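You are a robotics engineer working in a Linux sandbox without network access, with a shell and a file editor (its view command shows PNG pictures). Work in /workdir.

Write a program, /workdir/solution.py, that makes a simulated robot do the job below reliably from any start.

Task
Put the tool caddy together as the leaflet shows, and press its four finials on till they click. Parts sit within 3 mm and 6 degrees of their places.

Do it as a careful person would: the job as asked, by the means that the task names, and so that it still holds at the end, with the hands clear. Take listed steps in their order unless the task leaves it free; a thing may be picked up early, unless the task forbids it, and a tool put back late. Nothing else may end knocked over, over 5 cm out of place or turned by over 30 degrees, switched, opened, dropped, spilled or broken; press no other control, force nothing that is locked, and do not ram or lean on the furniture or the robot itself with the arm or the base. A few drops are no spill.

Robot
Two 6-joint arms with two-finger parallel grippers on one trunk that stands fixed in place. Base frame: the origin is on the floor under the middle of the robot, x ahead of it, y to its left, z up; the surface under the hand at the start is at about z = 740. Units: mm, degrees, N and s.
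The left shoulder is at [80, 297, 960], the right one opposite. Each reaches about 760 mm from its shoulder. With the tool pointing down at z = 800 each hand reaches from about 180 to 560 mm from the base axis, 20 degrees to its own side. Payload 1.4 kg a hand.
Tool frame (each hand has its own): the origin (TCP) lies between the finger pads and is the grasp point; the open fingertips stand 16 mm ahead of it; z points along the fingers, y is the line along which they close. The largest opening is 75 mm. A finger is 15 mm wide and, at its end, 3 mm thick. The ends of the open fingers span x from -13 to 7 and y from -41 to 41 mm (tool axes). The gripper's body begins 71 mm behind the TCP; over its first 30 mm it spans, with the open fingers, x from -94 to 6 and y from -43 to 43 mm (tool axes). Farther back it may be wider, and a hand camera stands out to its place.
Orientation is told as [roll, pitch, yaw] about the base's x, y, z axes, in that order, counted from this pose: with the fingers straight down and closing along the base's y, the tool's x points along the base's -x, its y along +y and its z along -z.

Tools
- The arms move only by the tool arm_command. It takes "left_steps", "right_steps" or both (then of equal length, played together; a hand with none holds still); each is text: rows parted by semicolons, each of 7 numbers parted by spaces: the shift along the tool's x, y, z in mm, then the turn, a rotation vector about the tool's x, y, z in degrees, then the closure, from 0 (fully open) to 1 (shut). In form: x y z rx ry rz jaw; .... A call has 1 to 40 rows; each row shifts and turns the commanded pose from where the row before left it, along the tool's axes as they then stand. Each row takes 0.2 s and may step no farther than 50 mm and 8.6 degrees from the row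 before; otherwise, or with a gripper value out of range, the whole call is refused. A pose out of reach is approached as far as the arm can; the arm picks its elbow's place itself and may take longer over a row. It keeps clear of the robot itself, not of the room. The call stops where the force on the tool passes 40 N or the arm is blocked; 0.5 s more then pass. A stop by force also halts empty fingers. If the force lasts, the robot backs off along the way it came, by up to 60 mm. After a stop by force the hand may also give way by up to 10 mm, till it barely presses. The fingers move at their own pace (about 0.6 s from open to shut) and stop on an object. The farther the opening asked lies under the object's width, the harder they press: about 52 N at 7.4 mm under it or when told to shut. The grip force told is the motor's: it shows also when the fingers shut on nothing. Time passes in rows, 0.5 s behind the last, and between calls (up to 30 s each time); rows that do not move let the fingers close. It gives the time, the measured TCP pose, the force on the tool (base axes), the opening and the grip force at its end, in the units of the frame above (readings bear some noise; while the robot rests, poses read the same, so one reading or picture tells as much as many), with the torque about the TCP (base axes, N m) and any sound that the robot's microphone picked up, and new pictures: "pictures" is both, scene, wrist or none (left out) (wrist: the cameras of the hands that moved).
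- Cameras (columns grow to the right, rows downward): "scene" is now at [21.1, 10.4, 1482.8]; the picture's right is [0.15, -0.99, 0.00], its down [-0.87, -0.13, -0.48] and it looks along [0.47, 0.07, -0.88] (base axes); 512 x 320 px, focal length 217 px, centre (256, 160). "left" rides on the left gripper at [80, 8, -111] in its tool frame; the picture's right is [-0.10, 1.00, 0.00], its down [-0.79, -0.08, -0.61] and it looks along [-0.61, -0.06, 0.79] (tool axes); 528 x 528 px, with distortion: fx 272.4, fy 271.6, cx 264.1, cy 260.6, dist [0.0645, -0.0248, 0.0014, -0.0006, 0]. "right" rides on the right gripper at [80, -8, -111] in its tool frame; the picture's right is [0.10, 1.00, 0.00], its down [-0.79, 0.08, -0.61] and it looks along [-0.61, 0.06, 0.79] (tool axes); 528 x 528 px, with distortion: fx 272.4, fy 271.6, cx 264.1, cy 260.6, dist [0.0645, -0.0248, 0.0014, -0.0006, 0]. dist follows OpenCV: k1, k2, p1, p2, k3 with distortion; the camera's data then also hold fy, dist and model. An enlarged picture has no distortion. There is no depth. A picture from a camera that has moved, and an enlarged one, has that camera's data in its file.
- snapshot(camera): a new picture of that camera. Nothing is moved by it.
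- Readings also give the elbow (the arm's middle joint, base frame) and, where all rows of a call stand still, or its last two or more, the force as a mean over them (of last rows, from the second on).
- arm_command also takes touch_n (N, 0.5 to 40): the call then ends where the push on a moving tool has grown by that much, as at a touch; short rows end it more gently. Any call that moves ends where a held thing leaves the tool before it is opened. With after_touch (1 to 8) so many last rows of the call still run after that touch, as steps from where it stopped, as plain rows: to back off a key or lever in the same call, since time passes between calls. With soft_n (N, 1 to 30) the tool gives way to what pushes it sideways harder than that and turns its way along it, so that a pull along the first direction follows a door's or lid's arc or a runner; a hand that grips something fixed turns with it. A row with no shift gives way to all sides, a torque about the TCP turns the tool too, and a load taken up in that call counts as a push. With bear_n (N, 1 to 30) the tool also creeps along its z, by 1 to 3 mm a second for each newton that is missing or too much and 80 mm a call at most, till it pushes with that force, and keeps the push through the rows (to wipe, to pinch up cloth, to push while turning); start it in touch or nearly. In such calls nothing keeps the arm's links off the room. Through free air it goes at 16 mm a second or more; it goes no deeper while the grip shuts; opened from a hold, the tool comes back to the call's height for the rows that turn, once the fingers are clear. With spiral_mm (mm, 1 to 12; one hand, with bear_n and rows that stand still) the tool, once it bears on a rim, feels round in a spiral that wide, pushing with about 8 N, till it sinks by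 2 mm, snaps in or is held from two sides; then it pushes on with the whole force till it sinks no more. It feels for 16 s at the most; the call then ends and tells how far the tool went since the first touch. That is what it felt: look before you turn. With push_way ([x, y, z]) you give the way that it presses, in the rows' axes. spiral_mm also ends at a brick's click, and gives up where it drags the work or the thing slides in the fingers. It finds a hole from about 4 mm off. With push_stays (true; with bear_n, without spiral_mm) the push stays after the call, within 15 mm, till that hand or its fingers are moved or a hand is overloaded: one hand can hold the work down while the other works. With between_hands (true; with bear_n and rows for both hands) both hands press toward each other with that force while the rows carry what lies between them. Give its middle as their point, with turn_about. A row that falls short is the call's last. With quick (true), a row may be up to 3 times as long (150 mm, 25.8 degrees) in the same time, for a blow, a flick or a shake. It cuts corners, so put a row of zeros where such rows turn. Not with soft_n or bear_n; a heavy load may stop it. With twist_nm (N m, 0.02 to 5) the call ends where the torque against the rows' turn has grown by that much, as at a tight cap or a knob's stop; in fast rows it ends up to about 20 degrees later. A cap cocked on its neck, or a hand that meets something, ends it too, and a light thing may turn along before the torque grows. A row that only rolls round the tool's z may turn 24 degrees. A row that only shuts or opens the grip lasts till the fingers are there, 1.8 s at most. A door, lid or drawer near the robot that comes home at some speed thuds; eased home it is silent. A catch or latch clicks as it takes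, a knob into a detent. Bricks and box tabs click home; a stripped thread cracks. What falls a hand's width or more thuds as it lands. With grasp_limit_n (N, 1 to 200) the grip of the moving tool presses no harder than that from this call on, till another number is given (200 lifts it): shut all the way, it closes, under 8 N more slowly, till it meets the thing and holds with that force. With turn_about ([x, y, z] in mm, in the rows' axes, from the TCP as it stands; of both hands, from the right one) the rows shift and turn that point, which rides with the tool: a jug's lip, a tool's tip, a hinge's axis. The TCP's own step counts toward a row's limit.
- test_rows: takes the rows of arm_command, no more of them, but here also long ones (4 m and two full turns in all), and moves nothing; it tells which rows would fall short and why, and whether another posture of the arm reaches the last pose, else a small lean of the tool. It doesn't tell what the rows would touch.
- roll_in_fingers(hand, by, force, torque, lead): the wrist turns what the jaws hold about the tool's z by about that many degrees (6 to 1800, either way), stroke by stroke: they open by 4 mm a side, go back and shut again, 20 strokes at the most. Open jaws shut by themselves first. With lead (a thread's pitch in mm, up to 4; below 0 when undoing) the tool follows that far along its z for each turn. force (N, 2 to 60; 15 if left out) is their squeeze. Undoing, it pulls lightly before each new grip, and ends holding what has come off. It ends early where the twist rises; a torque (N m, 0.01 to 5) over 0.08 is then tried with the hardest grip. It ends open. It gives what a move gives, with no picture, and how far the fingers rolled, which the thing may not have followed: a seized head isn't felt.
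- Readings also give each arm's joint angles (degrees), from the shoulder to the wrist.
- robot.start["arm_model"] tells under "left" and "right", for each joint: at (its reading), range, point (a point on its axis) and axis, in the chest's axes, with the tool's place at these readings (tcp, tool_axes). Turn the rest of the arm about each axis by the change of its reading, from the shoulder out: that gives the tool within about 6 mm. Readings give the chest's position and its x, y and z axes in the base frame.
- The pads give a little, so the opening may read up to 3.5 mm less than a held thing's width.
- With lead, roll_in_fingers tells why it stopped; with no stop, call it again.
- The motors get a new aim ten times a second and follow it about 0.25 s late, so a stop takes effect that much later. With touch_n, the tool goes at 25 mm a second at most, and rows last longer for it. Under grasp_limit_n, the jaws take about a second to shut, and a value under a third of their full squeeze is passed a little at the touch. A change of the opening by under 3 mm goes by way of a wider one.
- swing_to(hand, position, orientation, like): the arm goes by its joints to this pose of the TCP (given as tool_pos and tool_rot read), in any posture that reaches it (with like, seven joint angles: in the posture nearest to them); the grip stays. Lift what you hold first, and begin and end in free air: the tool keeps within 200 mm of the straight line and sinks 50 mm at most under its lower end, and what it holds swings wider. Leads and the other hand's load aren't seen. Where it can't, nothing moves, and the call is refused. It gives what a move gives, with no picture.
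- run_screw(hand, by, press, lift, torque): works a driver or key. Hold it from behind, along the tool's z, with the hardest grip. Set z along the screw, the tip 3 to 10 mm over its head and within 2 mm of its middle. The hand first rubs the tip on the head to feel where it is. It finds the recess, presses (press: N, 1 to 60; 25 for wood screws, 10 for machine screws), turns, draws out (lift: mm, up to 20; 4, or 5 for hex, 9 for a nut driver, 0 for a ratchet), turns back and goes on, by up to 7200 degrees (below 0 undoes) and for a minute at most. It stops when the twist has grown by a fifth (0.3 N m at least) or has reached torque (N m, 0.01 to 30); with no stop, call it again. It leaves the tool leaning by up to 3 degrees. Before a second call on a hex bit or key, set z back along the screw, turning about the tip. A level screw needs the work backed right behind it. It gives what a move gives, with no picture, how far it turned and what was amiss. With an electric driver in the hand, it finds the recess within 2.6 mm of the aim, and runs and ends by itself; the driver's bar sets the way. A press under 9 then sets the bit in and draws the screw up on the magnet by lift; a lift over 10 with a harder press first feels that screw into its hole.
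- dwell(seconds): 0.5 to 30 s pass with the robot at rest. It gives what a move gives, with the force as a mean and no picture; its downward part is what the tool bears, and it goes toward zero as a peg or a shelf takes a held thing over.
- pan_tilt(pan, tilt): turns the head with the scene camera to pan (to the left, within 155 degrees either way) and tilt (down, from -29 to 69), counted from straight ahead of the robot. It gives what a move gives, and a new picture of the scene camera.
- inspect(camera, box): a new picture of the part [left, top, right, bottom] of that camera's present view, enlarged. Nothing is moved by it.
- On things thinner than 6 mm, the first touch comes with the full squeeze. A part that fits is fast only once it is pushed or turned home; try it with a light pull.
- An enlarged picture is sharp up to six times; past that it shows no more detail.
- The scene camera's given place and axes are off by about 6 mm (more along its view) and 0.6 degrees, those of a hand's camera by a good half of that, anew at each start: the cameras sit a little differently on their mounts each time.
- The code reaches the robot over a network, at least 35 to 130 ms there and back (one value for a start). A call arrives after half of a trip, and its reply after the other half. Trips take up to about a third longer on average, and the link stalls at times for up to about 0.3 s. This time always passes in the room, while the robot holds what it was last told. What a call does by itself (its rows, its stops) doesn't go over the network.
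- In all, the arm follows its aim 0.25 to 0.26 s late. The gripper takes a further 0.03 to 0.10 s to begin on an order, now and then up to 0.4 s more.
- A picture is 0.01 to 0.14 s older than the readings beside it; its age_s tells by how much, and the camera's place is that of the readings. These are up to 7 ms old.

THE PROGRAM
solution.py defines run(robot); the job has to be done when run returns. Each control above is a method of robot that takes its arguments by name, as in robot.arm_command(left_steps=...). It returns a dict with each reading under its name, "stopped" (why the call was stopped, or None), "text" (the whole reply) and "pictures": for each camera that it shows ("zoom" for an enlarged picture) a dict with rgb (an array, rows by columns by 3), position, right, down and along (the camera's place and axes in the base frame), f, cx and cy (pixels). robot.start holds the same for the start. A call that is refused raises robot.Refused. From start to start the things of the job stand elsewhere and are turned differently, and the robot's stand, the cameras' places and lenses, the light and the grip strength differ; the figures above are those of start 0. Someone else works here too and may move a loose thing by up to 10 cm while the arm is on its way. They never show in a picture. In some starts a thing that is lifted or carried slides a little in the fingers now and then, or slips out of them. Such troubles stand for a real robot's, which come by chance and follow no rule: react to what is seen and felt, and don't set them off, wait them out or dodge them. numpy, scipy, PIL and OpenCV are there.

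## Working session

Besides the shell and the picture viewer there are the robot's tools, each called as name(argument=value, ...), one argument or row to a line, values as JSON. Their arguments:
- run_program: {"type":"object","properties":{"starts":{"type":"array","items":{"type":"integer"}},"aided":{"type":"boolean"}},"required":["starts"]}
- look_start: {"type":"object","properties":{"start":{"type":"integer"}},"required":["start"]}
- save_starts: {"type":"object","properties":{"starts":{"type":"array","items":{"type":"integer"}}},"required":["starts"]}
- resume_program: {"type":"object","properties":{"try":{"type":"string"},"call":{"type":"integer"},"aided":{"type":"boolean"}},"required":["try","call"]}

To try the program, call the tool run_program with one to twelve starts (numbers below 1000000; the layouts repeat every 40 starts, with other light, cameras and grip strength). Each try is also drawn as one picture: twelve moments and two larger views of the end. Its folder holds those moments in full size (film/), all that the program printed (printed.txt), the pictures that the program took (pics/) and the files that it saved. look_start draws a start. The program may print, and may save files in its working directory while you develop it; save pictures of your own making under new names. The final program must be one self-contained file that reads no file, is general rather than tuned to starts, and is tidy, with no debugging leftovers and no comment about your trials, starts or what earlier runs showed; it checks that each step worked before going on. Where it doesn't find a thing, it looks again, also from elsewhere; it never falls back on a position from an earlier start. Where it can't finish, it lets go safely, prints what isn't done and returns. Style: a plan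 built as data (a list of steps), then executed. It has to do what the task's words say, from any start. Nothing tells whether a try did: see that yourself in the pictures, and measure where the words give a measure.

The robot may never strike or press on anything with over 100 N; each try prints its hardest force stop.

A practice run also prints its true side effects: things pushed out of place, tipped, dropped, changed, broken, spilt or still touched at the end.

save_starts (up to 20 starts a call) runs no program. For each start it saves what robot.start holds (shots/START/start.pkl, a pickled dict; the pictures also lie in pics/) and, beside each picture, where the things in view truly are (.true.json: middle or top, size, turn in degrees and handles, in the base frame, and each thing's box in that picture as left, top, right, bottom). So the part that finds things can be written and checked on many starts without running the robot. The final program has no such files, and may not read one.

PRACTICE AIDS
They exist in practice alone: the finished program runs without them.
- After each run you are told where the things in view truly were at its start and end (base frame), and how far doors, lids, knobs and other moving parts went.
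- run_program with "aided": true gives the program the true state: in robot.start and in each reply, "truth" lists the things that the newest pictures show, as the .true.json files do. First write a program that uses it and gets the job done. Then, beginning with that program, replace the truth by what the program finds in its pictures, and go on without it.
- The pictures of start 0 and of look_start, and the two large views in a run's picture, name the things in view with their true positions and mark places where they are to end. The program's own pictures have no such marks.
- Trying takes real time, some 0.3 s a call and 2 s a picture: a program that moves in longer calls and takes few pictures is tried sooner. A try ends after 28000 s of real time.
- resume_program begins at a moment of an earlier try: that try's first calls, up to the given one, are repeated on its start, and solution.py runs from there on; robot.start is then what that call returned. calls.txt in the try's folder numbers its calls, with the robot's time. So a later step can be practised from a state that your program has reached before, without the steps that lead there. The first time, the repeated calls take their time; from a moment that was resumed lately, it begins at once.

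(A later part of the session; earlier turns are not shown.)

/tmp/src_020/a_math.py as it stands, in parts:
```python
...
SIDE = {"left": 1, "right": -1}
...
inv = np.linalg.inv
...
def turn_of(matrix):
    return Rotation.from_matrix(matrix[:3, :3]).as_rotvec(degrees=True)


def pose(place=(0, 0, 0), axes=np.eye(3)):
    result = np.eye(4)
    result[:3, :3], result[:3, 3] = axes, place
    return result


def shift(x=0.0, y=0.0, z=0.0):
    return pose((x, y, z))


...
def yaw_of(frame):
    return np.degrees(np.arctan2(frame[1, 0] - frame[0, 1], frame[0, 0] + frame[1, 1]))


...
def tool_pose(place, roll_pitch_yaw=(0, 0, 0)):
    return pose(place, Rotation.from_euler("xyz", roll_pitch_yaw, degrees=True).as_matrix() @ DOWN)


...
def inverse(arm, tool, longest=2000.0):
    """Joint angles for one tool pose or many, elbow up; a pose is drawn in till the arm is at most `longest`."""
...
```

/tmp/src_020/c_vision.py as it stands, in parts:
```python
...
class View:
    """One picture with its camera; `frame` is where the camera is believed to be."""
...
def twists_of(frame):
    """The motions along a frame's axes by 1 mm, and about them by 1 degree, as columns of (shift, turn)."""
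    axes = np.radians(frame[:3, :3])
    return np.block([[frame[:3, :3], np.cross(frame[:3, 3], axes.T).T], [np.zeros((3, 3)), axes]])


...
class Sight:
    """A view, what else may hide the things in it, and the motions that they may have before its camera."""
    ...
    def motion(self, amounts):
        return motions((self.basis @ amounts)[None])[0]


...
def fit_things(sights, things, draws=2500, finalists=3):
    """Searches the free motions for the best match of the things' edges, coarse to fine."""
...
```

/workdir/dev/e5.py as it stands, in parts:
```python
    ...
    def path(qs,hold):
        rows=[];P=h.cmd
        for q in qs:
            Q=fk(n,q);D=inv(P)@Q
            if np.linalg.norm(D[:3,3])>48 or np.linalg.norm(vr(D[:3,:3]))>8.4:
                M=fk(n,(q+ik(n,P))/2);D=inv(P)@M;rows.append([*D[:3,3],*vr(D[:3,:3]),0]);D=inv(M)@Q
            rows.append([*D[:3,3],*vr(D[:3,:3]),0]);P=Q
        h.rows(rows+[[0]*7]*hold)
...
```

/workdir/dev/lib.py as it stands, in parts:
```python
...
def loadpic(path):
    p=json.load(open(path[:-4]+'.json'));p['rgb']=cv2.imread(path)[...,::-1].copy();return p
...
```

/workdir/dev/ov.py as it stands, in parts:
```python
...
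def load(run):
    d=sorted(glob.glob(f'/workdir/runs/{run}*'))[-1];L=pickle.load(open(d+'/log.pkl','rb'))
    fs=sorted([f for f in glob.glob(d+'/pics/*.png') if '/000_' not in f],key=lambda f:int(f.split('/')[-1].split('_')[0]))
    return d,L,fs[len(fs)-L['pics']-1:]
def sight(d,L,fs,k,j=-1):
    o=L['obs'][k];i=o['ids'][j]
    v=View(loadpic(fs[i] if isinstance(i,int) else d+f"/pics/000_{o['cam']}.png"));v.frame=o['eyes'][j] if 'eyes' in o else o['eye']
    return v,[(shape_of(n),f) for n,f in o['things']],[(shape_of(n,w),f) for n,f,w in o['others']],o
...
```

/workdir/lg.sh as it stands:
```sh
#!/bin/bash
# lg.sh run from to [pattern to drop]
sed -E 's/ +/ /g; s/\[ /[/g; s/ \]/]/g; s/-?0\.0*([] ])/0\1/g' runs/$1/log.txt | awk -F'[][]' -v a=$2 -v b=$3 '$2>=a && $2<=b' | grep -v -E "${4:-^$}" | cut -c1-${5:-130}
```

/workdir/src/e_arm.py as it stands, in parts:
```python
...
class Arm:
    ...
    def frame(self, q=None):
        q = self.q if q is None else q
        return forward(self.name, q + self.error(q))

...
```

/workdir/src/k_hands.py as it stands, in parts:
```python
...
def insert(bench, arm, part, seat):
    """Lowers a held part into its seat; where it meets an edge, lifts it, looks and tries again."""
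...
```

```bash
cd /workdir; for s in 41 42 43 44 45 47 48 49 50 51 58 59; do echo "== $s"; cat runs/024_start$s/printed.txt | cut -c1-200; done; ./lg.sh 024_start42 0 140 'File|\^|^ |push |settled|lower|feet' 150 | head -120
```

```text
== 41
Trouble in the step 'stand the four posts in the base': the post rack is not where it was.
Trouble in the step 'stand the four posts in the base': the post rack is not where it was.
Trouble in the step 'press the four finials on': the base is not where it was.
The caddy is put together.
real 3258 s, calls 823
== 42
Trouble in the step 'stand the four posts in the base': the post rack is not where it was.
Trouble in the step 'stand the four posts in the base': the post rack is not where it was.
Trouble in the step 'stand the four posts in the base': the post rack is not where it was.
Trouble in the step 'stand the four posts in the base': the post rack is not where it was.
Trouble in the step 'stand the four posts in the base': the post rack is not where it was.
Not done: stand the four posts in the base; set the two dividers into their slots; slide the two long panels between the posts; slide the two short panels between the posts; set the handle board into 
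real 790 s, calls 184
== 43
The caddy is put together.
real 2767 s, calls 645
== 44
Trouble in the step 'press the four finials on': the finial is not where it was.
The caddy is put together.
real 2876 s, calls 662
== 45
The caddy is put together.
real 2564 s, calls 578
== 47
The caddy is put together.
real 3560 s, calls 869
== 48
Trouble in the step 'press the four finials on': the base is not where it was.
Trouble in the step 'press the four finials on': the base is not where it was.
Trouble in the step 'press the four finials on': the base is not where it was.
Trouble in the step 'press the four finials on': the base is not where it was.
Trouble in the step 'press the four finials on': the finial is not where it was.
Not done: press the four finials on; put the racks back; take the hands away
Trouble in the step 'put the racks back': the fingers did not get round the panel rack.
ENOUGH
real 4249 s, calls 1120
== 49
Trouble in the step 'slide the two long panels between the posts': the fingers did not get round the panel rack.
Trouble in the step 'slide the two long panels between the posts': the fingers did not get round the panel rack.
Trouble in the step 'slide the two long panels between the posts': the fingers did not get round the panel rack.
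Trouble in the step 'slide the two long panels between the posts': the fingers did not get round the panel rack.
Trouble in the step 'slide the two long panels between the posts': the fingers did not get round the panel rack.
Not done: slide the two long panels between the posts; slide the two short panels between the posts; set the handle board into the dividers; press the four finials on; put the racks back; take the han
real 1717 s, calls 452
== 50
Trouble in the step 'stand the four posts in the base': the post does not go in.
The caddy is put together.
real 3657 s, calls 930
== 51
The caddy is put together.
real 2958 s, calls 656
== 58
Trouble in the step 'gather the finials': the right arm was stopped (right hand out of reach, approached as far as the arm can: row 26 (row 26: the arm would meet the robot's body; short by 4.0 mm and
Trouble in the step 'gather the finials': the right arm was stopped (right hand out of reach, approached as far as the arm can: row 1 (row 1: the arm would meet the robot's body; short by 5.0 mm and 2
Trouble in the step 'stand the four posts in the base': the right arm was stopped (right hand out of reach, approached as far as the arm can: row 8 (row 8: joint 4 at its end (1 is at the shoulder); s
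Trouble in the step 'stand the four posts in the base': the right arm was stopped (right hand out of reach, approached as far as the arm can: row 2 (row 2: joint 4 at its end (1 is at the shoulder); s
Trouble in the step 'stand the four posts in the base': the right arm was stopped (right hand out of reach, approached as far as the arm can: row 2 (row 2: joint 4 at its end (1 is at the shoulder); s
ENOUGH
real 149 s, calls 45
== 59
Trouble in the step 'set the handle board into the dividers': the panel rack is not where it was.
Trouble in the step 'set the handle board into the dividers': a handle board or its seat is out of reach.
Trouble in the step 'set the handle board into the dividers': a handle board or its seat is out of reach.
Trouble in the step 'set the handle board into the dividers': a handle board or its seat is out of reach.
Trouble in the step 'set the handle board into the dividers': a handle board or its seat is out of reach.
Not done: set the handle board into the dividers; press the four finials on; put the racks back; take the hands away
Trouble in the step 'put the racks back': the panel rack is not where it was.
ENOUGH
real 3016 s, calls 703
[0] obs0 l fingers s=0.81 [-1.4 2.1 -1.5] [-0.3 -0.2 0.1] 0.5s
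[0] obs1 r fingers s=0.89 [-1.3 -0.7 2.7] [0 -0.2 -0.2] 0.5s
[8] obs2 h base s=0.95 [1. 0.9 -0.3] [-0.6 0.5 -1.7] 0.5s
[8] obs3 h base s=0.95 [-1. -0.9 -0.3] [0.6 -0.5 -1.7] 0.4s
[9] obs4 h panel rack s=0.81 [-4.8 3. -0.4] [0.2 -0.1 0] 0.7s
[10] obs5 h post rack s=0.61 [0.6 4.7 0.4] [0 0 -2.9] 0.8s
[10] obs6 h post rack s=0.77 [-0.6 -4.8 0.5] [0 -0.1 -2.9] 0.6s
[10] base [431.48 95.8 756.] -165.86
[10] panel rack [465.53 370.31 760] -104.01
[10] post rack [554.68 -135.7 760] -106.77
[10] finial [537.45 -337.19 740] 0.0
[10] finial [685.85 -246.93 740] 0.0
[10] finial [660.55 -158.08 740] 0.0
[10] finial [400.56 -135.47 740] 0.0
[10] slide? base now [6.14 10 10 10 10] best [7.17 10 10 10 10] 11.66 13.66
[10] slide? post rack now [3.45] best [10] 6.22 16.37
[13] obs7 r finial s=0.77 [-0.2 8.7 0.4] [0 0.3 1.5] 0.8s
[16] obs8 r finial s=0.81 [1.4 0.4 0.4] [-0.7 0.4 1.1] 0.4s
[16] pre-grasp [4.41 -0.5 2.47]
[19] obs9 r finial s=0.82 [0.3 0.3 0] [-0.3 0.3 0.2] 0.4s
[19] pre-grasp [1.88 -1.23 -0.37]
[20] down [0.47 0.64 -1.37] [0.01 -0.18 0.1]
[22] opening 23.1
[26] obs10 r finial s=0.91 [-1.1 -0.2 2.1] [0 0.1 0] 0.4s
[35] obs11 r finial s=0.76 [-0.1 -2.6 1.3] [0 0.5 -0.3] 0.4s
[35] SLIDE post rack [554.68 -135.7] -> [464.68 -105.7] 0 right post 7.85
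[37] obs12 r post rack s=0.79 [-8.6 8.6 -1.9] [0.2 -0.6 -0.4] 0.8s
[37] obs13 r post s=0.80 [0.1 0 0] [0 -0.1 0] 0.2s
[40] obs14 r post rack s=0.80 [-2.7 -1.6 1.3] [0.1 0.1 0.3] 1.2s
[40] obs15 r post s=0.84 [0.1 0 0] [0 -0.1 -0.2] 0.2s
[40] pre-grasp [-3.93 -1.51 -1.62]
[41] down [-1.89 0.98 -1.15] [0.03 -0.42 0.17]
[43] opening 21.7
[44] haul 0.08 [0.19 -0.13 0.27 0.98 -0.31 0.12] [5.6 -1.16 0.52] 21.7 [11.0, 3.5, 1.3]
[45] haul 0.16 [0.13 0.21 -0.37 1.66 -0.64 0.19] [6.18 -1.33 0.66] 21.7 [11.5, 2.4, 1.2]
[46] haul 0.25 [0.06 0.1 -0.15 0.74 -0.33 -0.17] [2.98 -0.53 0.43] 21.7 [10.4, 2.3, 0.4]
[47] haul 0.39 [0.16 0.2 -0.34 0.46 0.06 -0.19] [0.98 -0.78 0.2] 21.7 [11.6, 1.3, -0.1]
[48] haul 0.63 [-0.29 0.14 -0.2 -0.26 -0.05 0.1] [-2.57 1.32 0.06] 21.7 [9.0, 2.4, 0]
[49] haul 0.87 [0.03 -0.54 0.9 -0.57 -0.07 -0.23] [1.67 0.41 -0.2] 21.7 [8.0, 1.7, 0.1]
[50] haul 1.0 [0.02 0 -0.15 0.12 0.05 0.11] [-0.36 -0.25 -0.62] 21.7 [7.5, 2.1, 0.5]
[51] haul 1.0 [-0.29 0.01 0.13 -1.81 0.62 -0.43] [-7.76 1.26 0.18] 21.7 [-0.3, -2.7, -2.9]
[57] obs16 r post rack s=0.67 [0.4 6. -2.7] [-0.1 0.4 -6.3] 1.4s
[57] slid [1.37 -4.84 0] -5.73
[57] JOB post 12.59 right [448.68 -132.41 760] [-1. 0 60] lean 15.0 [83. 53. 0]
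[59] obs17 r post rack s=0.66 [1.3 2.2 -0.8] [0.1 0 -0.5] 0.9s
[59] obs18 r post s=0.67 [-0.4 0 0] [-0.1 -0.1 2.5] 0.3s
[62] obs19 r post rack s=0.70 [-2.2 -2. -1.1] [-0.1 0 0.4] 0.9s
[62] obs20 r post s=0.81 [-0.2 0.1 0] [0 0 2.1] 0.3s
[62] pre-grasp [-2.53 -1.89 -0.54]
[63] down [0.24 0.62 0.62] [-0.12 0.19 0.31]
[65] opening 21.5
[69] obs21 r base s=0.90 [-3.4 -4.3 0.6] [-0.1 0 0.7] 0.5s
[70] obs22 l base s=0.91 [-6.4 -19.6 1.5] [-1.2 2.5 -0.2] 0.9s
[71] obs23 l base s=0.87 [0.2 -0.3 0.3] [0 0 -0.1] 0.4s
[71] obs24 r+l post s=0.79 [-1.1 -0.1 1.2] [0 0.3 -0.1] 0.7s
[71] obs25 r+l post s=0.79 [-1.2 -0.1 1.3] [0 0.3 -0.1] 1.2s
[75] obs26 r base s=0.78 [-0.2 0.4 0.4] [-0.1 0 -0.1] 0.6s
[76] obs27 l base s=0.86 [-0.1 -0.1 0] [0 0 0] 0.4s
[76] obs28 r+l post s=0.80 [0.3 -0.1 -0.1] [-0.1 0 0.1] 0.5s
[76] obs29 r+l post s=0.81 [0.3 -0.2 -0.1] [-0.2 0 0.1] 1.6s
[79] pushed [-0.44 -1.22 1.3] 21.5
[80] eased [0.93 -0.78 2.13]
[86] obs30 r base s=0.85 [-1. 0.7 1.3] [0 -0.1 0.1] 0.4s
[87] obs31 l base s=0.78 [0.7 0.2 -0.2] [0 -0.1 -0.1] 0.4s
[87] obs32 r+l post s=0.86 [0 -0.5 0.6] [-0.4 0 0.2] 0.3s
[87] slack [0.03 -0.51 0.68 -0.39 -0.04 0.23]
[87] JOB post 11.06 left [492.24 -22.06 760] [0 -1. 60] lean 30 [-83. -53. 0]
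[90] obs33 l post rack s=0.19 [0 0 0] [0 0 0] 1.0s
[90] obs34 l post rack s=0.22 [0 0 0] [0 0 0] 0.8s
[90] obs35 l post rack s=0.33 [0 0 0] [0 0 0] 0.2s
[90] obs36 l post rack s=0.34 [0 0 0] [0 0 0] 0.2s
[90] TROUBLE the post rack is not where it was
[101] obs37 h base s=0.89 [0.4 -1.7 0.2] [-0.1 -0.1 -1.1] 0.6s
[102] obs38 h panel rack s=0.81 [-1.2 0 -0.1] [0 0 0.6] 1.1s
[103] obs39 h post rack s=0.71 [-0.1 0.9 -0.1] [0 0 -1.9] 1.1s
[103] base [436.81 106.42 756.] -165.1
[103] panel rack [467.6 381.15 760] -103.37
[103] post rack [460.83 -102.68 760] -113.86
[103] finial [537.45 -337.19 740] 0.0
[103] finial [685.85 -246.93 740] 0.0
[103] finial [660.55 -158.08 740] 0.0
[103] finial [352.14 -74.06 740] 60.04
[103] JOB post 11.03 left [496.01 -23.12 760] [0 -1. 60] lean 30 [-83. -53. 0]
[106] obs40 l post rack s=0.21 [0 0 0] [0 0 0] 1.2s
[106] obs41 l post rack s=0.23 [0 0 0] [0 0 0] 1.1s
[106] obs42 l post rack s=0.16 [0 0 0] [0 0 0] 0.3s
[106] obs43 l post rack s=0.34 [0 0 0] [0 0 0] 0.3s
[106] TROUBLE the post rack is not where it was
[117] obs44 h base s=0.90 [0.3 -1.6 0.1] [0 0 -1.1] 0.7s
[118] obs45 h panel rack s=0.81 [-1.1 -0.1 -0.1] [0 0 0.6] 0.8s
[119] obs46 h post rack s=0.71 [-0.1 0.9 -0.1] [0 0 -1.9] 0.9s
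[119] base [436.79 106.32 756.] -165.11
[119] panel rack [467.56 381.04 760] -103.36
[119] post rack [460.81 -102.77 760] -113.86
[119] finial [537.45 -337.19 740] 0.0
[119] finial [685.85 -246.93 740] 0.0
[119] finial [660.55 -158.08 740] 0.0
[119] finial [352.12 -74.13 740] 60.04
[119] JOB post 11.03 left [496. -23.2 760] [0 -1. 60] lean 30 [-83. -53. 0]
[122] obs47 l post rack s=0.20 [0 0 0] [0 0 0] 1.3s
[122] obs48 l post rack s=0.22 [0 0 0] [0 0 0] 1.0s
[122] obs49 l post rack s=0.11 [0 0 0] [0 0 0] 0.2s
[122] obs50 l post rack s=0.35 [0 0 0] [0 0 0] 0.2s
[122] TROUBLE the post rack is not where it was
[133] obs51 h base s=0.89 [0.4 -1.5 0] [0 0 -1.1] 0.4s
[134] obs52 h panel rack s=0.81 [-1. -0.1 0] [0 0 0.6] 0.6s
[135] obs53 h post rack s=0.71 [0 0.9 -0.1] [0 0 -1.9] 0.9s
[135] base [436.77 106.25 756.] -165.11
[135] panel rack [467.52 380.97 760] -103.36
[135] post rack [460.81 -102.84 760] -113.86
[135] finial [537.45 -337.19 740] 0.0
[135] finial [685.85 -246.93 740] 0.0
[135] finial [660.55 -158.08 740] 0.0
[135] finial [352.11 -74.18 740] 60.04
[135] JOB post 11.03 left [495.99 -23.27 760] [0 -1. 60] lean 30 [-83. -53. 0]
[138] obs54 l post rack s=0.19 [0 0 0] [0 0 0] 0.8s
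[138] obs55 l post rack s=0.22 [0 0 0] [0 0 0] 0.8s
[138] obs56 l post rack s=0.15 [0 0 0] [0 0 0] 0.2s
[138] obs57 l post rack s=0.34 [0 0 0] [0 0 0] 0.2s
[138] TROUBLE the post rack is not where it was
```

View /workdir/runs/024_start42/film.png

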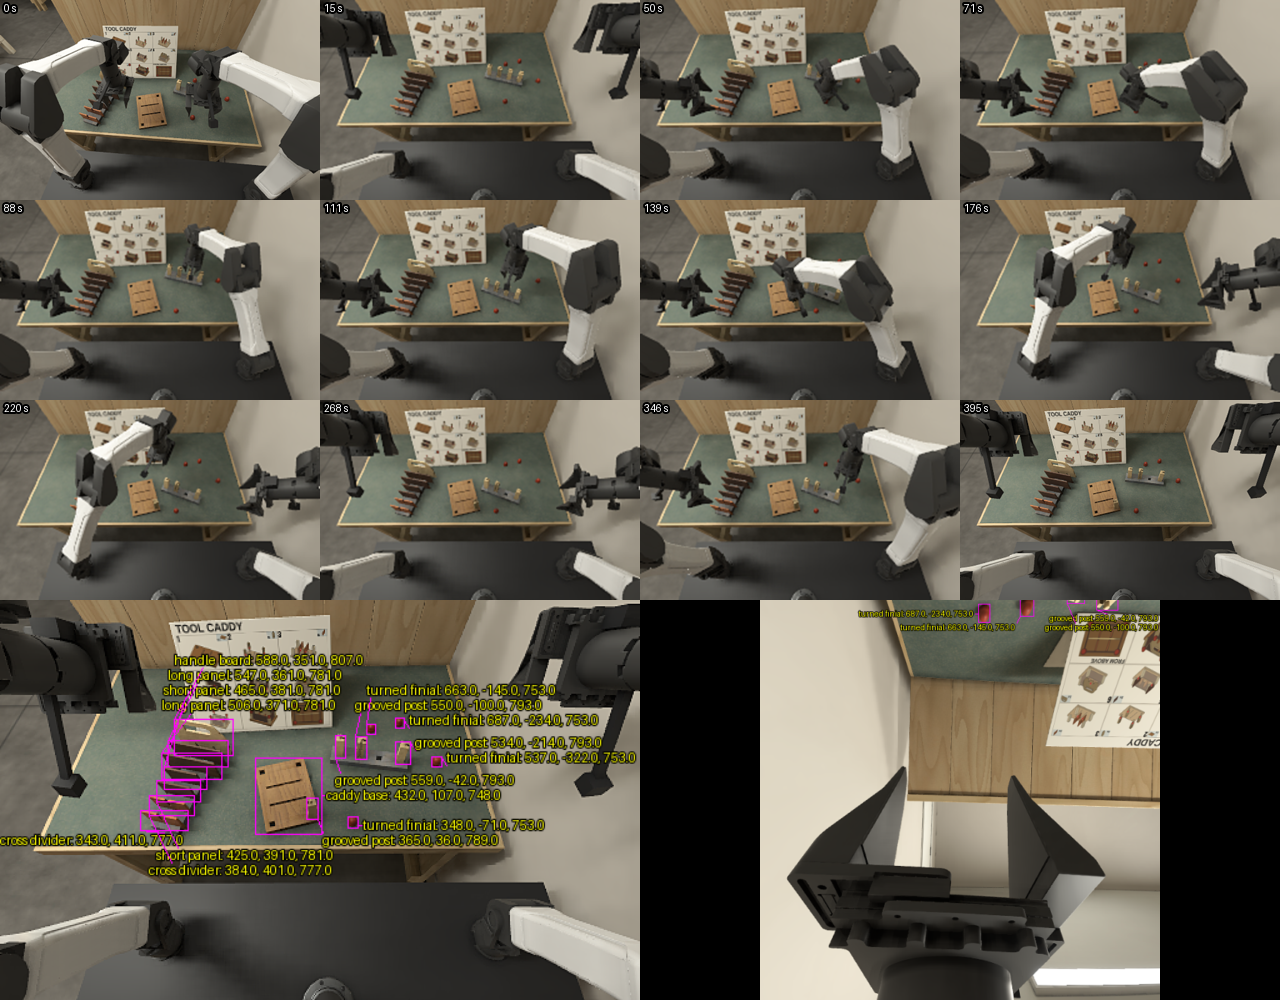

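```bash
cd /workdir/dev; cat cr.py ov.py js.py; cd ..; python dev/cr.py 024_start42 264 1 33 40 2>&1 | tail -3
```

```text
# cr.py run half scale obs... : crops round the observed thing, with edge match colours
from ov import *
d,L,fs=load(sys.argv[1]);ims=[];H=int(sys.argv[2]);sc=float(sys.argv[3])
for a in sys.argv[4:]:
    k,j=(a.split(':')+['0'])[:2];v,th,oth,o=sight(d,L,fs,int(k),int(j))
    u=v.pixels(carry(th[0][1],th[0][0].corners));c=np.clip(((u.min(0)+u.max(0))/2).astype(int),H,v.size-H)
    im=cv2.resize(np.clip(v.rgb,0,255).astype(np.uint8),None,fx=sc,fy=sc,interpolation=cv2.INTER_CUBIC);p,n=edge_samples(v,th,oth)
    if len(p):
      off,cl=edge_offsets(v,p,n,2)
      for u,x,b in zip(v.pixels(p),off,cl):
        g=b*np.exp(-.5*(x/.7)**2);cv2.circle(im,tuple(int(round((x+.5)*sc-.5)) for x in u),1,(int(255*(1-g)),int(255*g),255*(1-g)),-1)
    im=im[int((c[1]-H)*sc):int((c[1]+H)*sc),int((c[0]-H)*sc):int((c[0]+H)*sc)].copy();cv2.putText(im,f"{a} {o['score']:.2f}",(3,14),0,.5,(255,255,0),1);ims.append(im)
save(ims,max(1,int(1300/(2*H*sc))))
# ov.py run obs... : overlays of logged observations (before = red, after = yellow)
from lib import *
def shape_of(name,opening=None):
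    if name in SIDE: return make_hand(round(opening))
    n=name.rstrip(' 0123456789')
    return {'base':make_base,'post rack':lambda:make_rack(110,26),'panel rack':lambda:make_rack(40,145),'post':make_post,'divider':make_divider,'short panel':lambda:make_panel(47.4),'long panel':lambda:make_panel(77.4),'handle board':make_handle,'finial':make_finial,'fingers':make_open_fingers}[n]()
def load(run):
    d=sorted(glob.glob(f'/workdir/runs/{run}*'))[-1];L=pickle.load(open(d+'/log.pkl','rb'))
    fs=sorted([f for f in glob.glob(d+'/pics/*.png') if '/000_' not in f],key=lambda f:int(f.split('/')[-1].split('_')[0]))
    return d,L,fs[len(fs)-L['pics']-1:]
def sight(d,L,fs,k,j=-1):
    o=L['obs'][k];i=o['ids'][j]
    v=View(loadpic(fs[i] if isinstance(i,int) else d+f"/pics/000_{o['cam']}.png"));v.frame=o['eyes'][j] if 'eyes' in o else o['eye']
    return v,[(shape_of(n),f) for n,f in o['things']],[(shape_of(n,w),f) for n,f,w in o['others']],o
if __name__=='__main__':
    d,L,fs=load(sys.argv[1]);ims=[];sc=float(sys.argv[2])
    for k in sys.argv[3:]:
        v,th,oth,o=sight(d,L,fs,int(k))
        im=overlay(v,th,oth,2);cv2.putText(im,f"obs{k} s={o['score']:.2f}",(5,30),0,1,(255,255,255),2);ims.append(im)
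    save(ims,3,scale=sc/2)
# js.py run from to : joints, forces
from ov import *
d,L,fs=load(sys.argv[1])
for i in range(int(sys.argv[2])-1,int(sys.argv[3])):
    n,k,r=L['calls'][i]
    a='left' if 'left_steps' in k or k.get('hand')=='left' else 'right'
    if a+'_tool_pos' in r: print(i+1,n[:3],a[0],len(k.get(a+'_steps','').split(';')),*[np.array(r[a+x]).round(p).tolist() for x,p in(('_tool_pos',1),('_joint angles',1),('_ft_force',1),('_ft_torque',2))],r[a+'_opening'],r.get('heard',''))
```

View /workdir/dev/pics/m.png

```text
The path /workdir/dev/pics/m.png does not exist. Please provide a valid path.
```

```bash
cd /workdir; ls pics dev/pics 2>/dev/null | head; cat dev/lib.py | head -40
```

```text
pics:
all0.png
m.png
m1.png
m2.png
import glob,pickle,time,json,sys
for _f in sorted(glob.glob('/workdir/src/[a-y]_*.py')): exec(compile(open(_f).read(),_f,'exec'))
np.set_printoptions(precision=2,suppress=True,linewidth=170)
def overlay(view,things,others=(),scale=2,col=(255,255,0),img=None,crop=None):
    if img is None: img=cv2.resize(np.clip(view.rgb,0,255).astype(np.uint8),None,fx=scale,fy=scale,interpolation=cv2.INTER_CUBIC)
    p,n=edge_samples(view,things,others)
    for u in view.pixels(p): cv2.circle(img,tuple(int(round(((a+.5)*scale-.5)*16)) for a in u),10,col,-1,cv2.LINE_AA,4)
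    return img
def save(imgs,cols=3,path='/workdir/pics/m.png',scale=1):
    imgs=[cv2.resize(i,None,fx=scale,fy=scale,interpolation=cv2.INTER_AREA) if scale!=1 else i for i in imgs]
    h=max(i.shape[0] for i in imgs);w=max(i.shape[1] for i in imgs);cols=min(cols,len(imgs))
    W=np.zeros((h*((len(imgs)+cols-1)//cols),w*cols,3),np.uint8)
    for k,i in enumerate(imgs): W[k//cols*h:k//cols*h+i.shape[0],k%cols*w:k%cols*w+i.shape[1]]=i
    cv2.imwrite(path,W[...,::-1])
def loadpic(path):
    p=json.load(open(path[:-4]+'.json'));p['rgb']=cv2.imread(path)[...,::-1].copy();return p
def truepose(t,z): return flat(t['centre'][0],t['centre'][1],z,t['yaw'])
def fit_params(make,p0,data,iters=6,reaches=(4,3,3,2,2,2),verbose=True):
    """data: list of [views(list of (view,others)), pose, basis]; joint fit of shape parameters and poses"""
    names=list(p0);p=np.array([p0[k] for k in names],float)
    am=[np.zeros(d[2].shape[1]) for d in data]
    for reach in reaches:
        sh=make(**dict(zip(names,p)))
        dE=[(make(**dict(zip(names,p+np.eye(len(p))[k]*.01))).edges-sh.edges)/.01 for k in range(len(p))]
        H=np.eye(len(p))*.3;g=np.zeros(len(p));sc=[];res=[]
        for i,(sights,T,basis) in enumerate(data):
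            f=refine(sights,[(sh,T)],basis,am[i],(reach,reach))
            if not f.count: continue
            am[i]=f.amounts;P=f.motion@T;sc.append(f.score)
            A=[];Bm=[];o=[];w=[]
            for v,others in sights:
                pts,n=edge_samples(v,[(sh,P)],others)
                if not len(pts): continue
                loc=carry(inv(P),pts);a=sh.edges[:,0];d=sh.edges[:,1]-a
                s=np.clip(((loc[:,None]-a)*d).sum(2)/(d*d).sum(1),0,1);dist=norm(a+s[...,None]*d-loc[:,None],axis=2);e=dist.argmin(1);s=s[np.arange(len(e)),e][:,None]
                ok=dist.min(1)<1e-3
                off,cl=edge_offsets(v,pts,n,reach)
                A.append(np.array([((v.pixels(pts+.01*((D[e,0]*(1-s)+D[e,1]*s)@P[:3,:3].T))-v.pixels(pts))*n).sum(1)*100*ok for D in dE]).T)
                Bm.append(pixel_rates(v,pts,n,basis));o.append(off);w.append(cl/(1+(off/(reach/3))**2)**2)
            A,Bm,o,w=map(np.concatenate,(A,Bm,o,w))
```

View /workdir/pics/m.png

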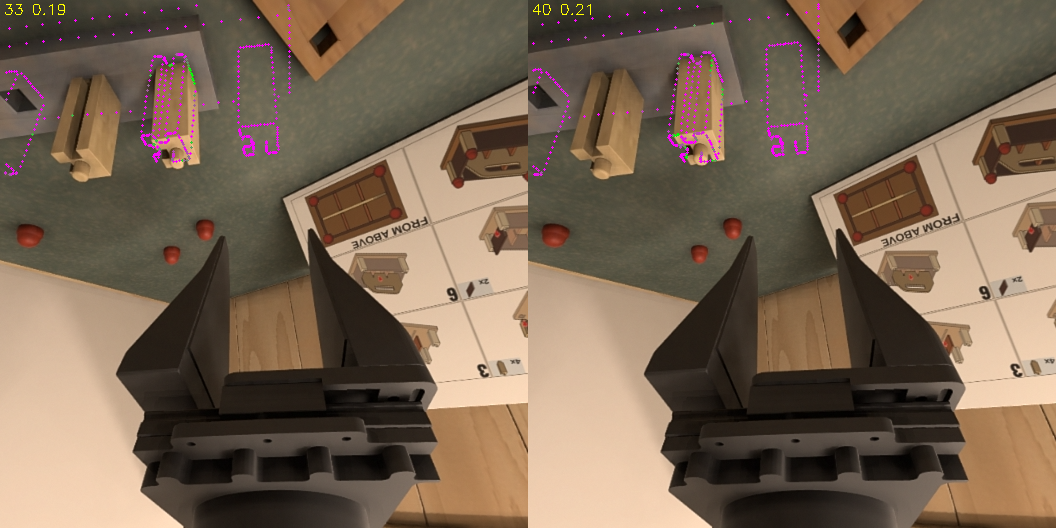

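```bash
cd /workdir; cat > /tmp/q1.py <<'E'
import sys; sys.path.insert(0,'/workdir/dev')
from ov import *
d,L,fs=load(sys.argv[1])
for k in map(int,sys.argv[2:]):
    o=L['obs'][k]
    for j,i in enumerate(o['ids']):
        v=View(loadpic(fs[i])); 
        rel=inv(v.frame)@o['eyes'][j]
        print(k,o['cam'],o['things'][0][0],'%.2f'%o['score'],'read',v.frame[:3,3].round(0),'believed-read',(o['eyes'][j]-v.frame)[:3,3].round(1),turn_of(o['eyes'][j]@inv(v.frame)).round(1),'thing',o['things'][0][1][:3,3].round(1),round(yaw_of(o['things'][0][1]),1))
E
python /tmp/q1.py 024_start42 7 12 14 16 17 19 21 22 23 27 31 33 40; python dev/js.py 024_start42 66 90
```

```text
7 right finial 0.77 read [ 307. -200.  922.] believed-read [-2.2 -1.7  2.2] [-0.2 -0.  -1.6] thing [ 402.9 -131.   740. ] 0.0
12 right post rack 0.79 read [ 430. -141.  999.] believed-read [ 3.5 -2.9  1. ] [ 2.  -1.6 -1.6] thing [ 564.  -130.4  760. ] -106.1
14 right post rack 0.80 read [ 448. -131.  957.] believed-read [ 4.9 -5.4  0.5] [ 2.  -1.4 -1.6] thing [ 563.5 -130.   760. ] -105.8
16 right post rack 0.67 read [ 343. -102.  973.] believed-read [ 1.2 -1.8  2.4] [ 1.8 -1.2 -1. ] thing [ 459.6 -105.6  760. ] -112.5
17 right post rack 0.66 read [344. -95. 991.] believed-read [ 1.5 -0.9  3. ] [ 1.9 -1.  -0.8] thing [ 460.6 -106.5  760. ] -112.7
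19 right post rack 0.70 read [ 344. -100.  953.] believed-read [ 2.3 -2.   3.3] [ 2.  -1.2 -1. ] thing [ 460.3 -105.1  760. ] -112.5
21 right base 0.90 read [262.  -4. 960.] believed-read [ 0.7 -0.4  0.7] [ 2.1 -0.2 -1.8] thing [438.1 103.5 756. ] -165.0
22 left base 0.91 read [ 236.  479. 1019.] believed-read [  2.1 -11.3  -6.5] [-1.2  2.7  0.3] thing [436.1 105.8 756. ] -164.8
23 left base 0.87 read [ 236.  479. 1019.] believed-read [  1.7 -11.7  -7. ] [-1.2  2.7  0.4] thing [436.2 105.9 756. ] -164.8
27 left base 0.86 read [ 236.  479. 1019.] believed-read [  2.4 -11.   -7. ] [-1.3  2.8  0.4] thing [436.7 106.4 756. ] -164.8
31 left base 0.78 read [ 236.  479. 1019.] believed-read [  3.1 -10.3  -6.7] [-1.2  2.7  0.4] thing [437.5 106.9 756. ] -164.8
33 left post rack 0.19 read [395.  66. 972.] believed-read [-16.4 -30.6  -8.9] [-3.   1.5  0.8] thing [ 457.9 -102.   760. ] -113.3
40 left post rack 0.21 read [400.  65. 969.] believed-read [-16.8 -31.   -9. ] [-3.   1.5  0.7] thing [ 460.8 -102.7  760. ] -113.9
66 arm r 8 [439.5, -129.9, 835.5] [24.7, 36.4, 0.0, 88.9, 45.9, 101.3, 41.0] [-0.6, -0.9, -3.8] [-0.03, -0.06, -0.07] 21.5 
67 arm r 5 [438.8, -129.5, 860.1] [24.8, 34.5, 0.0, 86.0, 50.6, 101.1, 40.9] [0.5, 0.0, -2.9] [-0.04, -0.08, -0.08] 21.5 
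68 arm r 16 [360.5, 30.6, 872.9] [48.1, 39.8, 0.0, 74.4, 54.7, 98.8, 30.7] [0.4, 0.4, 2.4] [-0.06, -0.01, -0.07] 21.5 
72 arm r 5 [370.4, 30.2, 847.0] [47.2, 42.3, 0.0, 76.2, 49.8, 98.7, 29.8] [0.9, 0.8, 2.5] [-0.08, 0.05, -0.08] 21.5 
73 arm r 8 [368.2, 31.1, 834.5] [47.6, 43.0, 0.0, 77.9, 47.5, 99.0, 29.9] [0.1, 0.1, 2.7] [-0.05, 0.06, 0.07] 21.5 
77 arm r 9 [368.0, 32.1, 818.2] [47.6, 44.6, 0.0, 78.9, 45.2, 99.0, 30.3] [1.9, 0.3, 2.6] [0.0, 0.09, 0.1] 21.5 
78 arm r 8 [368.0, 32.0, 814.9] [47.7, 44.9, 0.0, 79.2, 44.5, 99.1, 30.1] [2.3, 3.5, 9.2] [-0.1, 0.23, -0.09] 21.5 
79 arm r 6 [368.4, 30.7, 814.7] [47.5, 44.9, 0.0, 79.2, 44.7, 99.0, 30.1] [0.4, 0.7, 8.9] [0.0, 0.04, -0.01] 21.5 
80 arm r 3 [369.4, 31.3, 815.5] [47.5, 44.8, 0.0, 79.2, 44.6, 99.0, 30.1] [1.9, 2.0, 1.5] [-0.01, 0.05, 0.0] 21.5 
81 arm r 3 [369.3, 31.5, 815.6] [47.5, 44.8, 0.0, 79.1, 44.6, 99.0, 30.1] [-0.1, -0.2, -0.5] [0.08, 0.0, 0.02] 21.5 
82 arm r 1 [369.4, 31.4, 815.6] [47.5, 44.8, 0.0, 79.2, 44.6, 99.0, 30.1] [1.4, 1.3, 0.4] [-0.02, 0.06, -0.01] 44.3 
83 arm r 5 [368.8, 30.5, 823.4] [47.6, 44.7, 0.0, 77.6, 47.0, 99.2, 29.8] [-0.4, -0.9, -3.6] [0.11, 0.0, -0.06] 44.3 
84 arm r 7 [369.0, 29.4, 877.3] [47.6, 41.6, 0.0, 70.2, 57.6, 99.4, 29.6] [0.5, -0.5, -3.0] [0.13, 0.0, -0.07] 44.3 
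85 swi r 1 [368.9, 28.5, 876.7] [47.5, 41.7, 0.0, 70.2, 57.8, 99.3, 29.7] [-0.8, -1.4, -0.3] [0.01, -0.02, -0.03] 44.3 
88 arm r 28 [282.1, -273.0, 1022.7] [-17.6, -12.6, 0.0, 111.0, 82.6, 42.6, -82.1] [3.2, -1.2, 2.0] [-0.13, 0.02, -0.02] 75.1 
89 arm l 29 [507.7, 9.8, 915.6] [34.7, 43.7, 0.0, 61.1, 46.0, 97.8, 8.0] [-7.5, 6.7, -2.4] [0.04, 0.15, -0.09] 44.1 
```

```bash
cd /workdir; cat > /tmp/q2.py <<'E'
import sys; sys.path.insert(0,'/workdir/dev')
from ov import *
d,L,fs=load(sys.argv[1])
k=int(sys.argv[2]); v,th,oth,o=sight(d,L,fs,k,0)
read=View(loadpic(fs[o['ids'][0]])).frame
things=th+[(s,f) for (s,f),(n,_,_) in zip(oth,o['others']) if n in('base','finial')]
others=[(s,f) for (s,f),(n,_,_) in zip(oth,o['others']) if n in SIDE]
v.frame=read
best=None
for dy in (-30,-15,0,15,30):
  for dx in (-20,0,20):
    v.frame=shift(dx,dy)@read
    basis=twists_of(th[0][1])@np.diag([8,8,4,1.5,1.5,1.5])
    s=Sight(v,others,basis);f=fit_things([s],things)
    if f.amounts is not None and (best is None or f.score>best[0]): best=(f.score,inv(s.motion(f.amounts))@v.frame)
print(best[0],'true-read',(best[1]-read)[:3,3],turn_of(best[1]@inv(read)))
arm=o['cam']
seat=pose((80,8*SIDE[arm],-111),np.array([[-0.10*SIDE[arm],1,0],[-0.79,-0.08*SIDE[arm],-0.61],[-0.61,-0.06*SIDE[arm],0.79]]).T)
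import json
r=[c[2] for c in L['calls'][:o['n']] if arm+'_tool_pos' in c[2]][-1]
T=tool_pose(r[arm+'_tool_pos'],r[arm+'_tool_rot']);seat=inv(T)@read
print('q',inverse(arm,T),'true-read',inverse(arm,best[1]@inv(seat))-inverse(arm,T),'believed-read',inverse(arm,o['eyes'][0]@inv(seat))-inverse(arm,T))
E
python /tmp/q2.py 024_start42 33; python /tmp/q2.py 024_start42 22
```

```text
0.6334698632374348 true-read [ 4.49  4.97 -4.76] [1.78 1.66 0.95]
q [34.73 43.74 61.08 46.06 97.8   7.98] true-read [-0.82  2.46 -2.73  2.63  0.54 -0.13] believed-read [ 3.14  1.19 -0.12 -0.97 -0.96  5.05]
0.892197730674162 true-read [  2.04 -11.23  -6.16] [-1.19  2.72  0.32]
q [ -35.49  -12.91  116.93   80.87   45.92 -110.38] true-read [ 3.25  0.31  0.83 -1.68  0.24  5.  ] believed-read [ 3.27  0.31  0.91 -1.77  0.2   5.03]
```

```bash
cd /workdir; cat > /tmp/q3.py <<'E'
import sys; sys.path.insert(0,'/workdir/dev')
from ov import *
def reading(f):
    p=json.load(open(f[:-4]+'.json'));axes=np.array([p["right"],p["down"],p["along"]]).T
    return pose(p['position'],Rotation.from_matrix(axes).as_matrix())
for run in sys.argv[1:]:
    d,L,fs=load(run)
    for arm in SIDE:
        T=tool_pose(*[L['calls'][5][2][arm+x] for x in('_tool_pos','_tool_rot')]) if 0 else None
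        rows=[];seat=None
        for k,o in enumerate(L['obs']):
            if o['cam']==arm and o['score']>.5 and isinstance(o['ids'][0],int) and o['things'][0][0] in('base','post rack','panel rack'):
                read=reading(fs[o['ids'][0]])
                r=[c[2] for c in L['calls'][:o['n']] if arm+'_tool_pos' in c[2]][-1]
                T=tool_pose(r[arm+'_tool_pos'],r[arm+'_tool_rot'])
                seat=inv(T)@read if seat is None else seat
                T=read@inv(seat);B=o['eyes'][0]@inv(seat)
                rows.append(np.r_[k,inverse(arm,T),inverse(arm,B)-inverse(arm,T),(B-T)[:3,3],T[2,3]])
        R=np.array(rows)
        if len(R)<5: continue
        w=R[:,-1]>970;late=R[:,0]>R[-1,0]/2
        f=lambda m:' '.join('%5.1f'%x for x in np.median(R[m,7:16],0)) if m.any() else '-'
        print(run[-2:],arm[0],'first',f(np.arange(len(R))==0),'W' if w[0] else ' ','| watch',f(w&late),'| work',f(~w&late))
E
python /tmp/q3.py 024_start{41,43,44,45,47,48,49,50,51,59}
```

```text
41 l first   1.9  -3.7   4.6  -4.6   1.3  -0.3  -4.6  -8.2   5.2   | watch   1.3   0.1  -0.1  -2.3   1.3  -3.9   9.9   3.7  -3.5 | work   2.9  -1.7   1.2  -3.3   1.4  -1.4   9.0 -15.2   3.4
41 r first  -1.3   6.4  -9.5   7.7  -1.8  -4.4   5.4  -7.1  -5.3   | watch  -2.4   1.1  -0.9   3.8   0.3  -0.1  -8.5  -4.2  -0.1 | work  -3.7   2.3  -1.5   5.7   0.5  -1.9  19.9 -30.0 -13.4
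43 l first   1.0  -0.5   1.0  -2.6   1.4  -0.3   3.3  -8.0   1.6   | watch   2.7  -0.6   0.3  -3.2   0.7   0.9   8.6  -4.0   0.5 | work   1.7   0.3  -0.1  -2.4   0.7  -0.6   4.5 -12.7  -0.4
43 r first  -0.9   4.1  -6.7   3.8  -0.2  -2.3   3.4  -9.8  -4.2   | watch   1.8  -1.0   0.9  -2.6   0.5   2.3   2.8   3.5  -1.5 | work  -1.2   1.8  -1.3   0.8   0.6  -2.0   8.7  -8.5  -5.4
44 l first  -1.1   1.1  -2.5   2.1  -1.3   5.6   0.1   4.2   2.0   | watch   0.9   0.5  -1.4   1.0  -1.8   6.3  -1.1  -8.1   6.1 | work   0.4   0.6  -1.3   0.9  -1.4   6.0  -3.1 -11.1   0.8
44 r first   0.9   2.1  -3.8   4.8   1.1  -0.8  -4.4   3.1   2.3   | watch  -3.3  -0.2   0.7   4.3   1.2  -5.5 -12.8  -8.7  -5.2 | work  -1.3  -1.5   2.1   2.3   2.2  -2.7   4.6 -25.7  -0.2
45 l first   0.9  -0.4   0.3   0.2   1.4   0.4  -3.9  -0.4  -1.6 W | watch - | work   1.4   0.1   0.2  -0.3   1.5   1.5  -1.2  -3.6  -0.7
45 r first  -0.8   1.4  -1.5   2.4   0.6   1.3  -3.1  -6.2  -2.3   | watch  -1.0  -0.7   1.3   1.7   0.6   1.1 -11.0  -2.5  -4.4 | work  -0.6  -0.0   1.3   1.8   1.0   1.6   2.4 -14.6  -8.0
47 l first   1.6  -2.6   0.4  -1.5   1.4  -0.2   1.0   0.2   2.1 W | watch   3.1  -1.0   0.1  -4.1   1.6   1.2  10.6  -2.4   0.5 | work   1.2   1.0  -1.6  -2.4   2.7  -1.9  13.6 -10.8  -2.2
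47 r first   0.0  -0.1  -0.5   0.9  -0.6   1.4  -0.7   3.0   2.4   | watch  -2.7  -0.8   0.7   0.8  -0.3   0.1  -3.5  -5.5  -1.1 | work  -1.2   0.0   0.2   0.3   0.3   1.6   8.1  -8.0  -0.6
48 l first   0.8   1.3  -1.9   4.6   1.5   0.3 -11.8   2.1  -4.8   | watch  -0.6   0.8   0.1   4.2   1.6  -1.1 -15.7  -1.0  -6.0 | work   0.0   0.2  -0.1   3.5   1.8   0.6 -12.9   6.2  -4.1
48 r first  -1.4   1.0  -0.4   1.7  -0.8  -3.4  -5.2 -12.9  -6.9   | watch   2.2   0.2   0.7  -0.9  -0.2   0.1   0.5   7.3  -3.2 | work   0.3   1.7  -1.2   1.6   0.2  -2.3  -6.1  -3.3  -8.2
49 l first  -4.6  -0.0  -0.9   2.9  -1.1  -3.9  -4.2   8.2   5.5 W | watch - | work  -1.6   0.2  -1.5   0.4  -0.9  -0.3   8.4   7.3   4.8
49 r first  -0.1  -2.8   2.3  -2.7  -1.6   0.9   0.4   4.6   6.1   | watch  -2.5  -0.3   0.1  -1.6  -2.0  -1.7   9.7  -4.7   1.9 | work  -0.0  -2.4   4.7  -5.5  -1.1   1.2  -0.5   5.7   1.7
50 l first  -0.2   1.7  -1.9   1.8   1.7  -1.4  -0.1   7.7  -6.4   | watch   2.5  -1.3   1.2  -1.1   0.7   2.8  -3.0  -6.7  -3.5 | work  -0.1   1.0  -0.3   0.2   1.6  -0.5  -2.5   5.3  -5.1
50 r first   1.3  -2.2   2.4  -1.7   1.2  -0.2  -4.4   4.4   3.8   | watch  -0.4  -1.7   0.7  -0.1   0.9  -2.9  -1.0  -3.4  -1.0 | work   1.2  -1.7   2.5  -2.7   1.4  -1.1  -3.4   3.9   2.0
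51 l first  -2.7  -3.4   2.2  -3.4  -3.4  -3.8   9.4   3.9   5.4 W | watch  -0.6  -1.0   0.6  -4.9  -3.7  -2.2  21.2  -1.4   5.2 | work   0.9  -0.5   0.5  -5.2  -4.1  -0.8  11.8 -20.2  -0.0
51 r first  -0.1  -1.9   0.9   0.0   0.8  -0.4  -2.9  -3.7   5.9   | watch  -3.0   0.0  -0.5   0.1   0.7  -2.0   5.9 -12.2   0.2 | work  -1.9  -0.2  -0.1  -0.2   1.6  -0.6  16.9  -8.3   2.0
59 l first   2.7   0.7   0.1  -1.0   0.8   2.2   0.4  -5.0  -2.7 W | watch - | work  -0.7   0.7   0.3   1.5   1.1  -0.9  -3.3  11.0  -5.0
59 r first   0.8  -0.1  -0.7  -1.2   1.8  -1.8   9.2   0.2   4.6   | watch   3.0  -1.4  -0.1  -1.6   1.6  -0.6   1.9   3.4   2.6 | work -
```

```bash
cd /workdir; ./lg.sh 024_start49 250 345 'File|\^|^ |push |settled|lower|feet|haul' 150 | tail -62; python dev/js.py 024_start49 296 312
```

```text
[256] down [0.19 3.04 -7.14] [-0.63 0.2 -0.03]
[260] obs118 l panel rack s=0.74 [0.3 -0.3 -0.8] [-0.1 0 0] 0.4s
[260] pre-grasp [-0.04 0.92 -0.06]
[261] down [0 2.69 -7.38] [-0.44 0.09 -0.15]
[262] TROUBLE the fingers did not get round the panel rack
[273] obs119 h base s=0.81 [0.7 0.9 0.1] [0 0 -1.2] 1.2s
[274] obs120 h panel rack s=0.75 [0.8 -1.3 0] [0 0 -0.5] 0.8s
[275] obs121 h post rack s=0.63 [-1. 0.6 -0.1] [0 0 0.5] 0.5s
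[275] base [337.91 41.08 756.] 18.8
[275] panel rack [468.75 316.62 760] -88.49
[275] post rack [415.75 -211.68 760] -99.56
[275] finial [217.88 183.06 740] 0.0
[275] finial [547.71 17.46 740] 0.0
[275] finial [294.87 -204.6 740] 0.0
[275] finial [446.93 202.15 740] 0.0
[275] slide? panel rack now [6.16 10 -16.53] best [10 10 10] -3.78 17.7
[275] SLIDE panel rack [468.75 316.62] -> [423.77 315.44] 0 left panel rack 10.55
[278] obs122 l panel rack s=0.77 [-1.6 -2.7 -1.8] [-0.4 -0.1 -0.5] 0.9s
[281] obs123 l panel rack s=0.72 [2.4 -0.3 -0.1] [0 0 -0.3] 0.7s
[281] pre-grasp [-1.85 2.27 1.05]
[282] down [-1.41 2.78 -7.4] [-0.6 0.07 -0.36]
[286] obs124 l panel rack s=0.73 [0.4 -0.8 -0.4] [-0.1 0 0] 0.4s
[286] pre-grasp [0.39 0.99 -0.32]
[287] down [0.32 2.11 -7.52] [-0.5 0.06 0.14]
[291] obs125 l panel rack s=0.73 [-0.1 0 -0.6] [0 0 0] 0.3s
[291] pre-grasp [-0.06 0.31 0.11]
[292] down [-0.15 1.77 -7.33] [-0.42 -0.02 -0.01]
[296] obs126 l panel rack s=0.74 [0.3 -0.3 -0.4] [0 0 -0.1] 0.4s
[296] pre-grasp [-0.55 0.05 -0.5]
[297] down [-0.13 2.77 -7.26] [-0.22 0.06 -0.15]
[301] obs127 l panel rack s=0.73 [0.2 -0.4 -0.4] [0 0 0] 0.5s
[301] pre-grasp [0.14 -0.11 -0.39]
[302] down [1.14 3.03 -7.63] [-0.52 0.2 0.09]
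[306] obs128 l panel rack s=0.74 [0.4 -0.2 -0.3] [0 0 0] 0.5s
[306] pre-grasp [0.52 1.45 -0.4]
[307] down [0.66 2.4 -7.38] [-0.53 0.09 0.19]
[308] TROUBLE the fingers did not get round the panel rack
[319] obs129 h base s=0.81 [0.5 1.2 0.1] [0 0 -1.2] 0.8s
[320] obs130 h panel rack s=0.76 [0.7 -1.3 0] [0 0 -0.4] 0.8s
[321] obs131 h post rack s=0.64 [-1.2 0.5 0] [0 0 0.4] 0.5s
[321] base [337.6 41.3 756.] 18.82
[321] panel rack [468.7 316.75 760] -88.44
[321] post rack [415.63 -211.42 760] -99.57
[321] finial [217.88 183.06 740] 0.0
[321] finial [547.71 17.46 740] 0.0
[321] finial [294.87 -204.6 740] 0.0
[321] finial [446.93 202.15 740] 0.0
[321] slide? panel rack now [6.17 10 -16.53] best [10 10 10] -3.77 17.7
[321] SLIDE panel rack [468.7 316.75] -> [423.72 315.52] 0 left panel rack 10.55
[324] obs132 l panel rack s=0.79 [-1.2 -1.9 -1.3] [-0.2 -0.1 -0.4] 0.7s
[327] obs133 l panel rack s=0.72 [2.1 -0.1 -0.1] [0 0.1 -0.3] 0.7s
[327] pre-grasp [-0.92 2.07 0.9]
[328] down [-0.79 2.67 -7.33] [-0.62 0.1 -0.47]
[332] obs134 l panel rack s=0.73 [0.1 0.1 -0.3] [0 0 0] 0.4s
[332] pre-grasp [0.18 0.39 -0.04]
[333] down [0.49 2.27 -7.3] [-0.43 0.01 0.06]
[337] obs135 l panel rack s=0.73 [0.3 -0.1 -0.4] [0 0 -0.1] 0.3s
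[337] pre-grasp [0.69 0.42 -0.49]
[338] down [0.68 2.96 -7.41] [-0.52 0.21 0.03]
[342] obs136 l panel rack s=0.74 [0 -0.3 -0.1] [0 0 0] 0.6s
[342] pre-grasp [-0.31 0.46 -0.07]
[343] down [0.95 2.54 -7.51] [-0.44 0.21 0.37]
297 arm l 7 [352.0, 306.6, 773.7] [-9.3, 24.8, 0.0, 126.2, 30.3, 90.8, 80.6] [-1.2, 1.5, 11.6] [0.05, -0.07, 0.0] 38.7 
298 arm l 6 [356.3, 307.3, 787.0] [-9.3, 23.0, 0.0, 124.8, 33.1, 90.9, 80.7] [0.6, 0.5, -2.4] [-0.05, -0.04, -0.06] 38.9 
299 arm l 3 [357.8, 308.1, 798.0] [-9.7, 21.2, 0.0, 124.2, 35.0, 90.5, 80.1] [1.1, -0.9, -2.7] [0.08, -0.08, 0.06] 38.9 
300 arm l 8 [356.2, 306.9, 786.8] [-9.2, 22.9, 0.0, 124.9, 33.1, 91.0, 80.8] [1.3, 1.3, 2.1] [-0.04, 0.1, -0.05] 38.9 
302 arm l 7 [351.6, 305.2, 774.1] [-9.1, 24.9, 0.0, 126.0, 30.7, 90.8, 80.6] [-4.1, 1.3, 11.5] [0.1, -0.13, 0.15] 39.2 
303 arm l 6 [356.1, 306.5, 786.9] [-9.1, 23.0, 0.0, 124.8, 33.1, 91.0, 80.5] [0.4, 1.1, -3.5] [-0.06, -0.06, -0.02] 39.1 
304 arm l 3 [357.0, 307.9, 797.9] [-9.6, 21.1, 0.0, 124.3, 35.0, 90.5, 80.2] [-0.1, -0.4, -3.2] [0.07, -0.05, 0.05] 39.1 
305 arm l 8 [354.7, 306.0, 786.9] [-9.2, 22.8, 0.0, 125.1, 33.1, 90.9, 80.7] [0.2, 0.4, 3.3] [-0.05, 0.08, -0.05] 39.1 
307 arm l 7 [352.2, 305.4, 773.9] [-9.1, 25.0, 0.0, 125.9, 30.7, 90.9, 80.5] [-1.4, 1.1, 10.9] [0.02, -0.11, 0.15] 38.6 
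308 arm l 6 [355.7, 306.1, 786.9] [-9.1, 23.0, 0.0, 124.7, 33.3, 91.0, 80.7] [1.1, 1.1, -3.4] [-0.07, -0.06, -0.08] 38.9 
309 arm l 3 [355.9, 306.2, 786.9] [-9.2, 23.0, 0.0, 124.7, 33.2, 90.9, 80.7] [1.7, 0.2, -0.2] [-0.08, 0.04, 0.02] 38.9 
310 arm l 9 [356.0, 306.1, 806.4] [-9.1, 20.0, 0.0, 123.4, 37.6, 91.0, 80.8] [-0.6, 1.0, -2.8] [-0.04, -0.08, -0.06] 38.9 
311 arm l 12 [358.3, 306.2, 926.1] [-9.0, 8.5, 0.0, 107.7, 64.5, 91.0, 80.9] [-0.1, 0.2, -3.2] [-0.02, -0.1, -0.08] 38.9 
312 swi l 1 [358.0, 306.1, 925.9] [-9.1, 8.5, 0.0, 107.7, 64.5, 90.9, 80.9] [-1.0, 0.3, -0.9] [0.02, 0.04, 0.01] 38.9 
```

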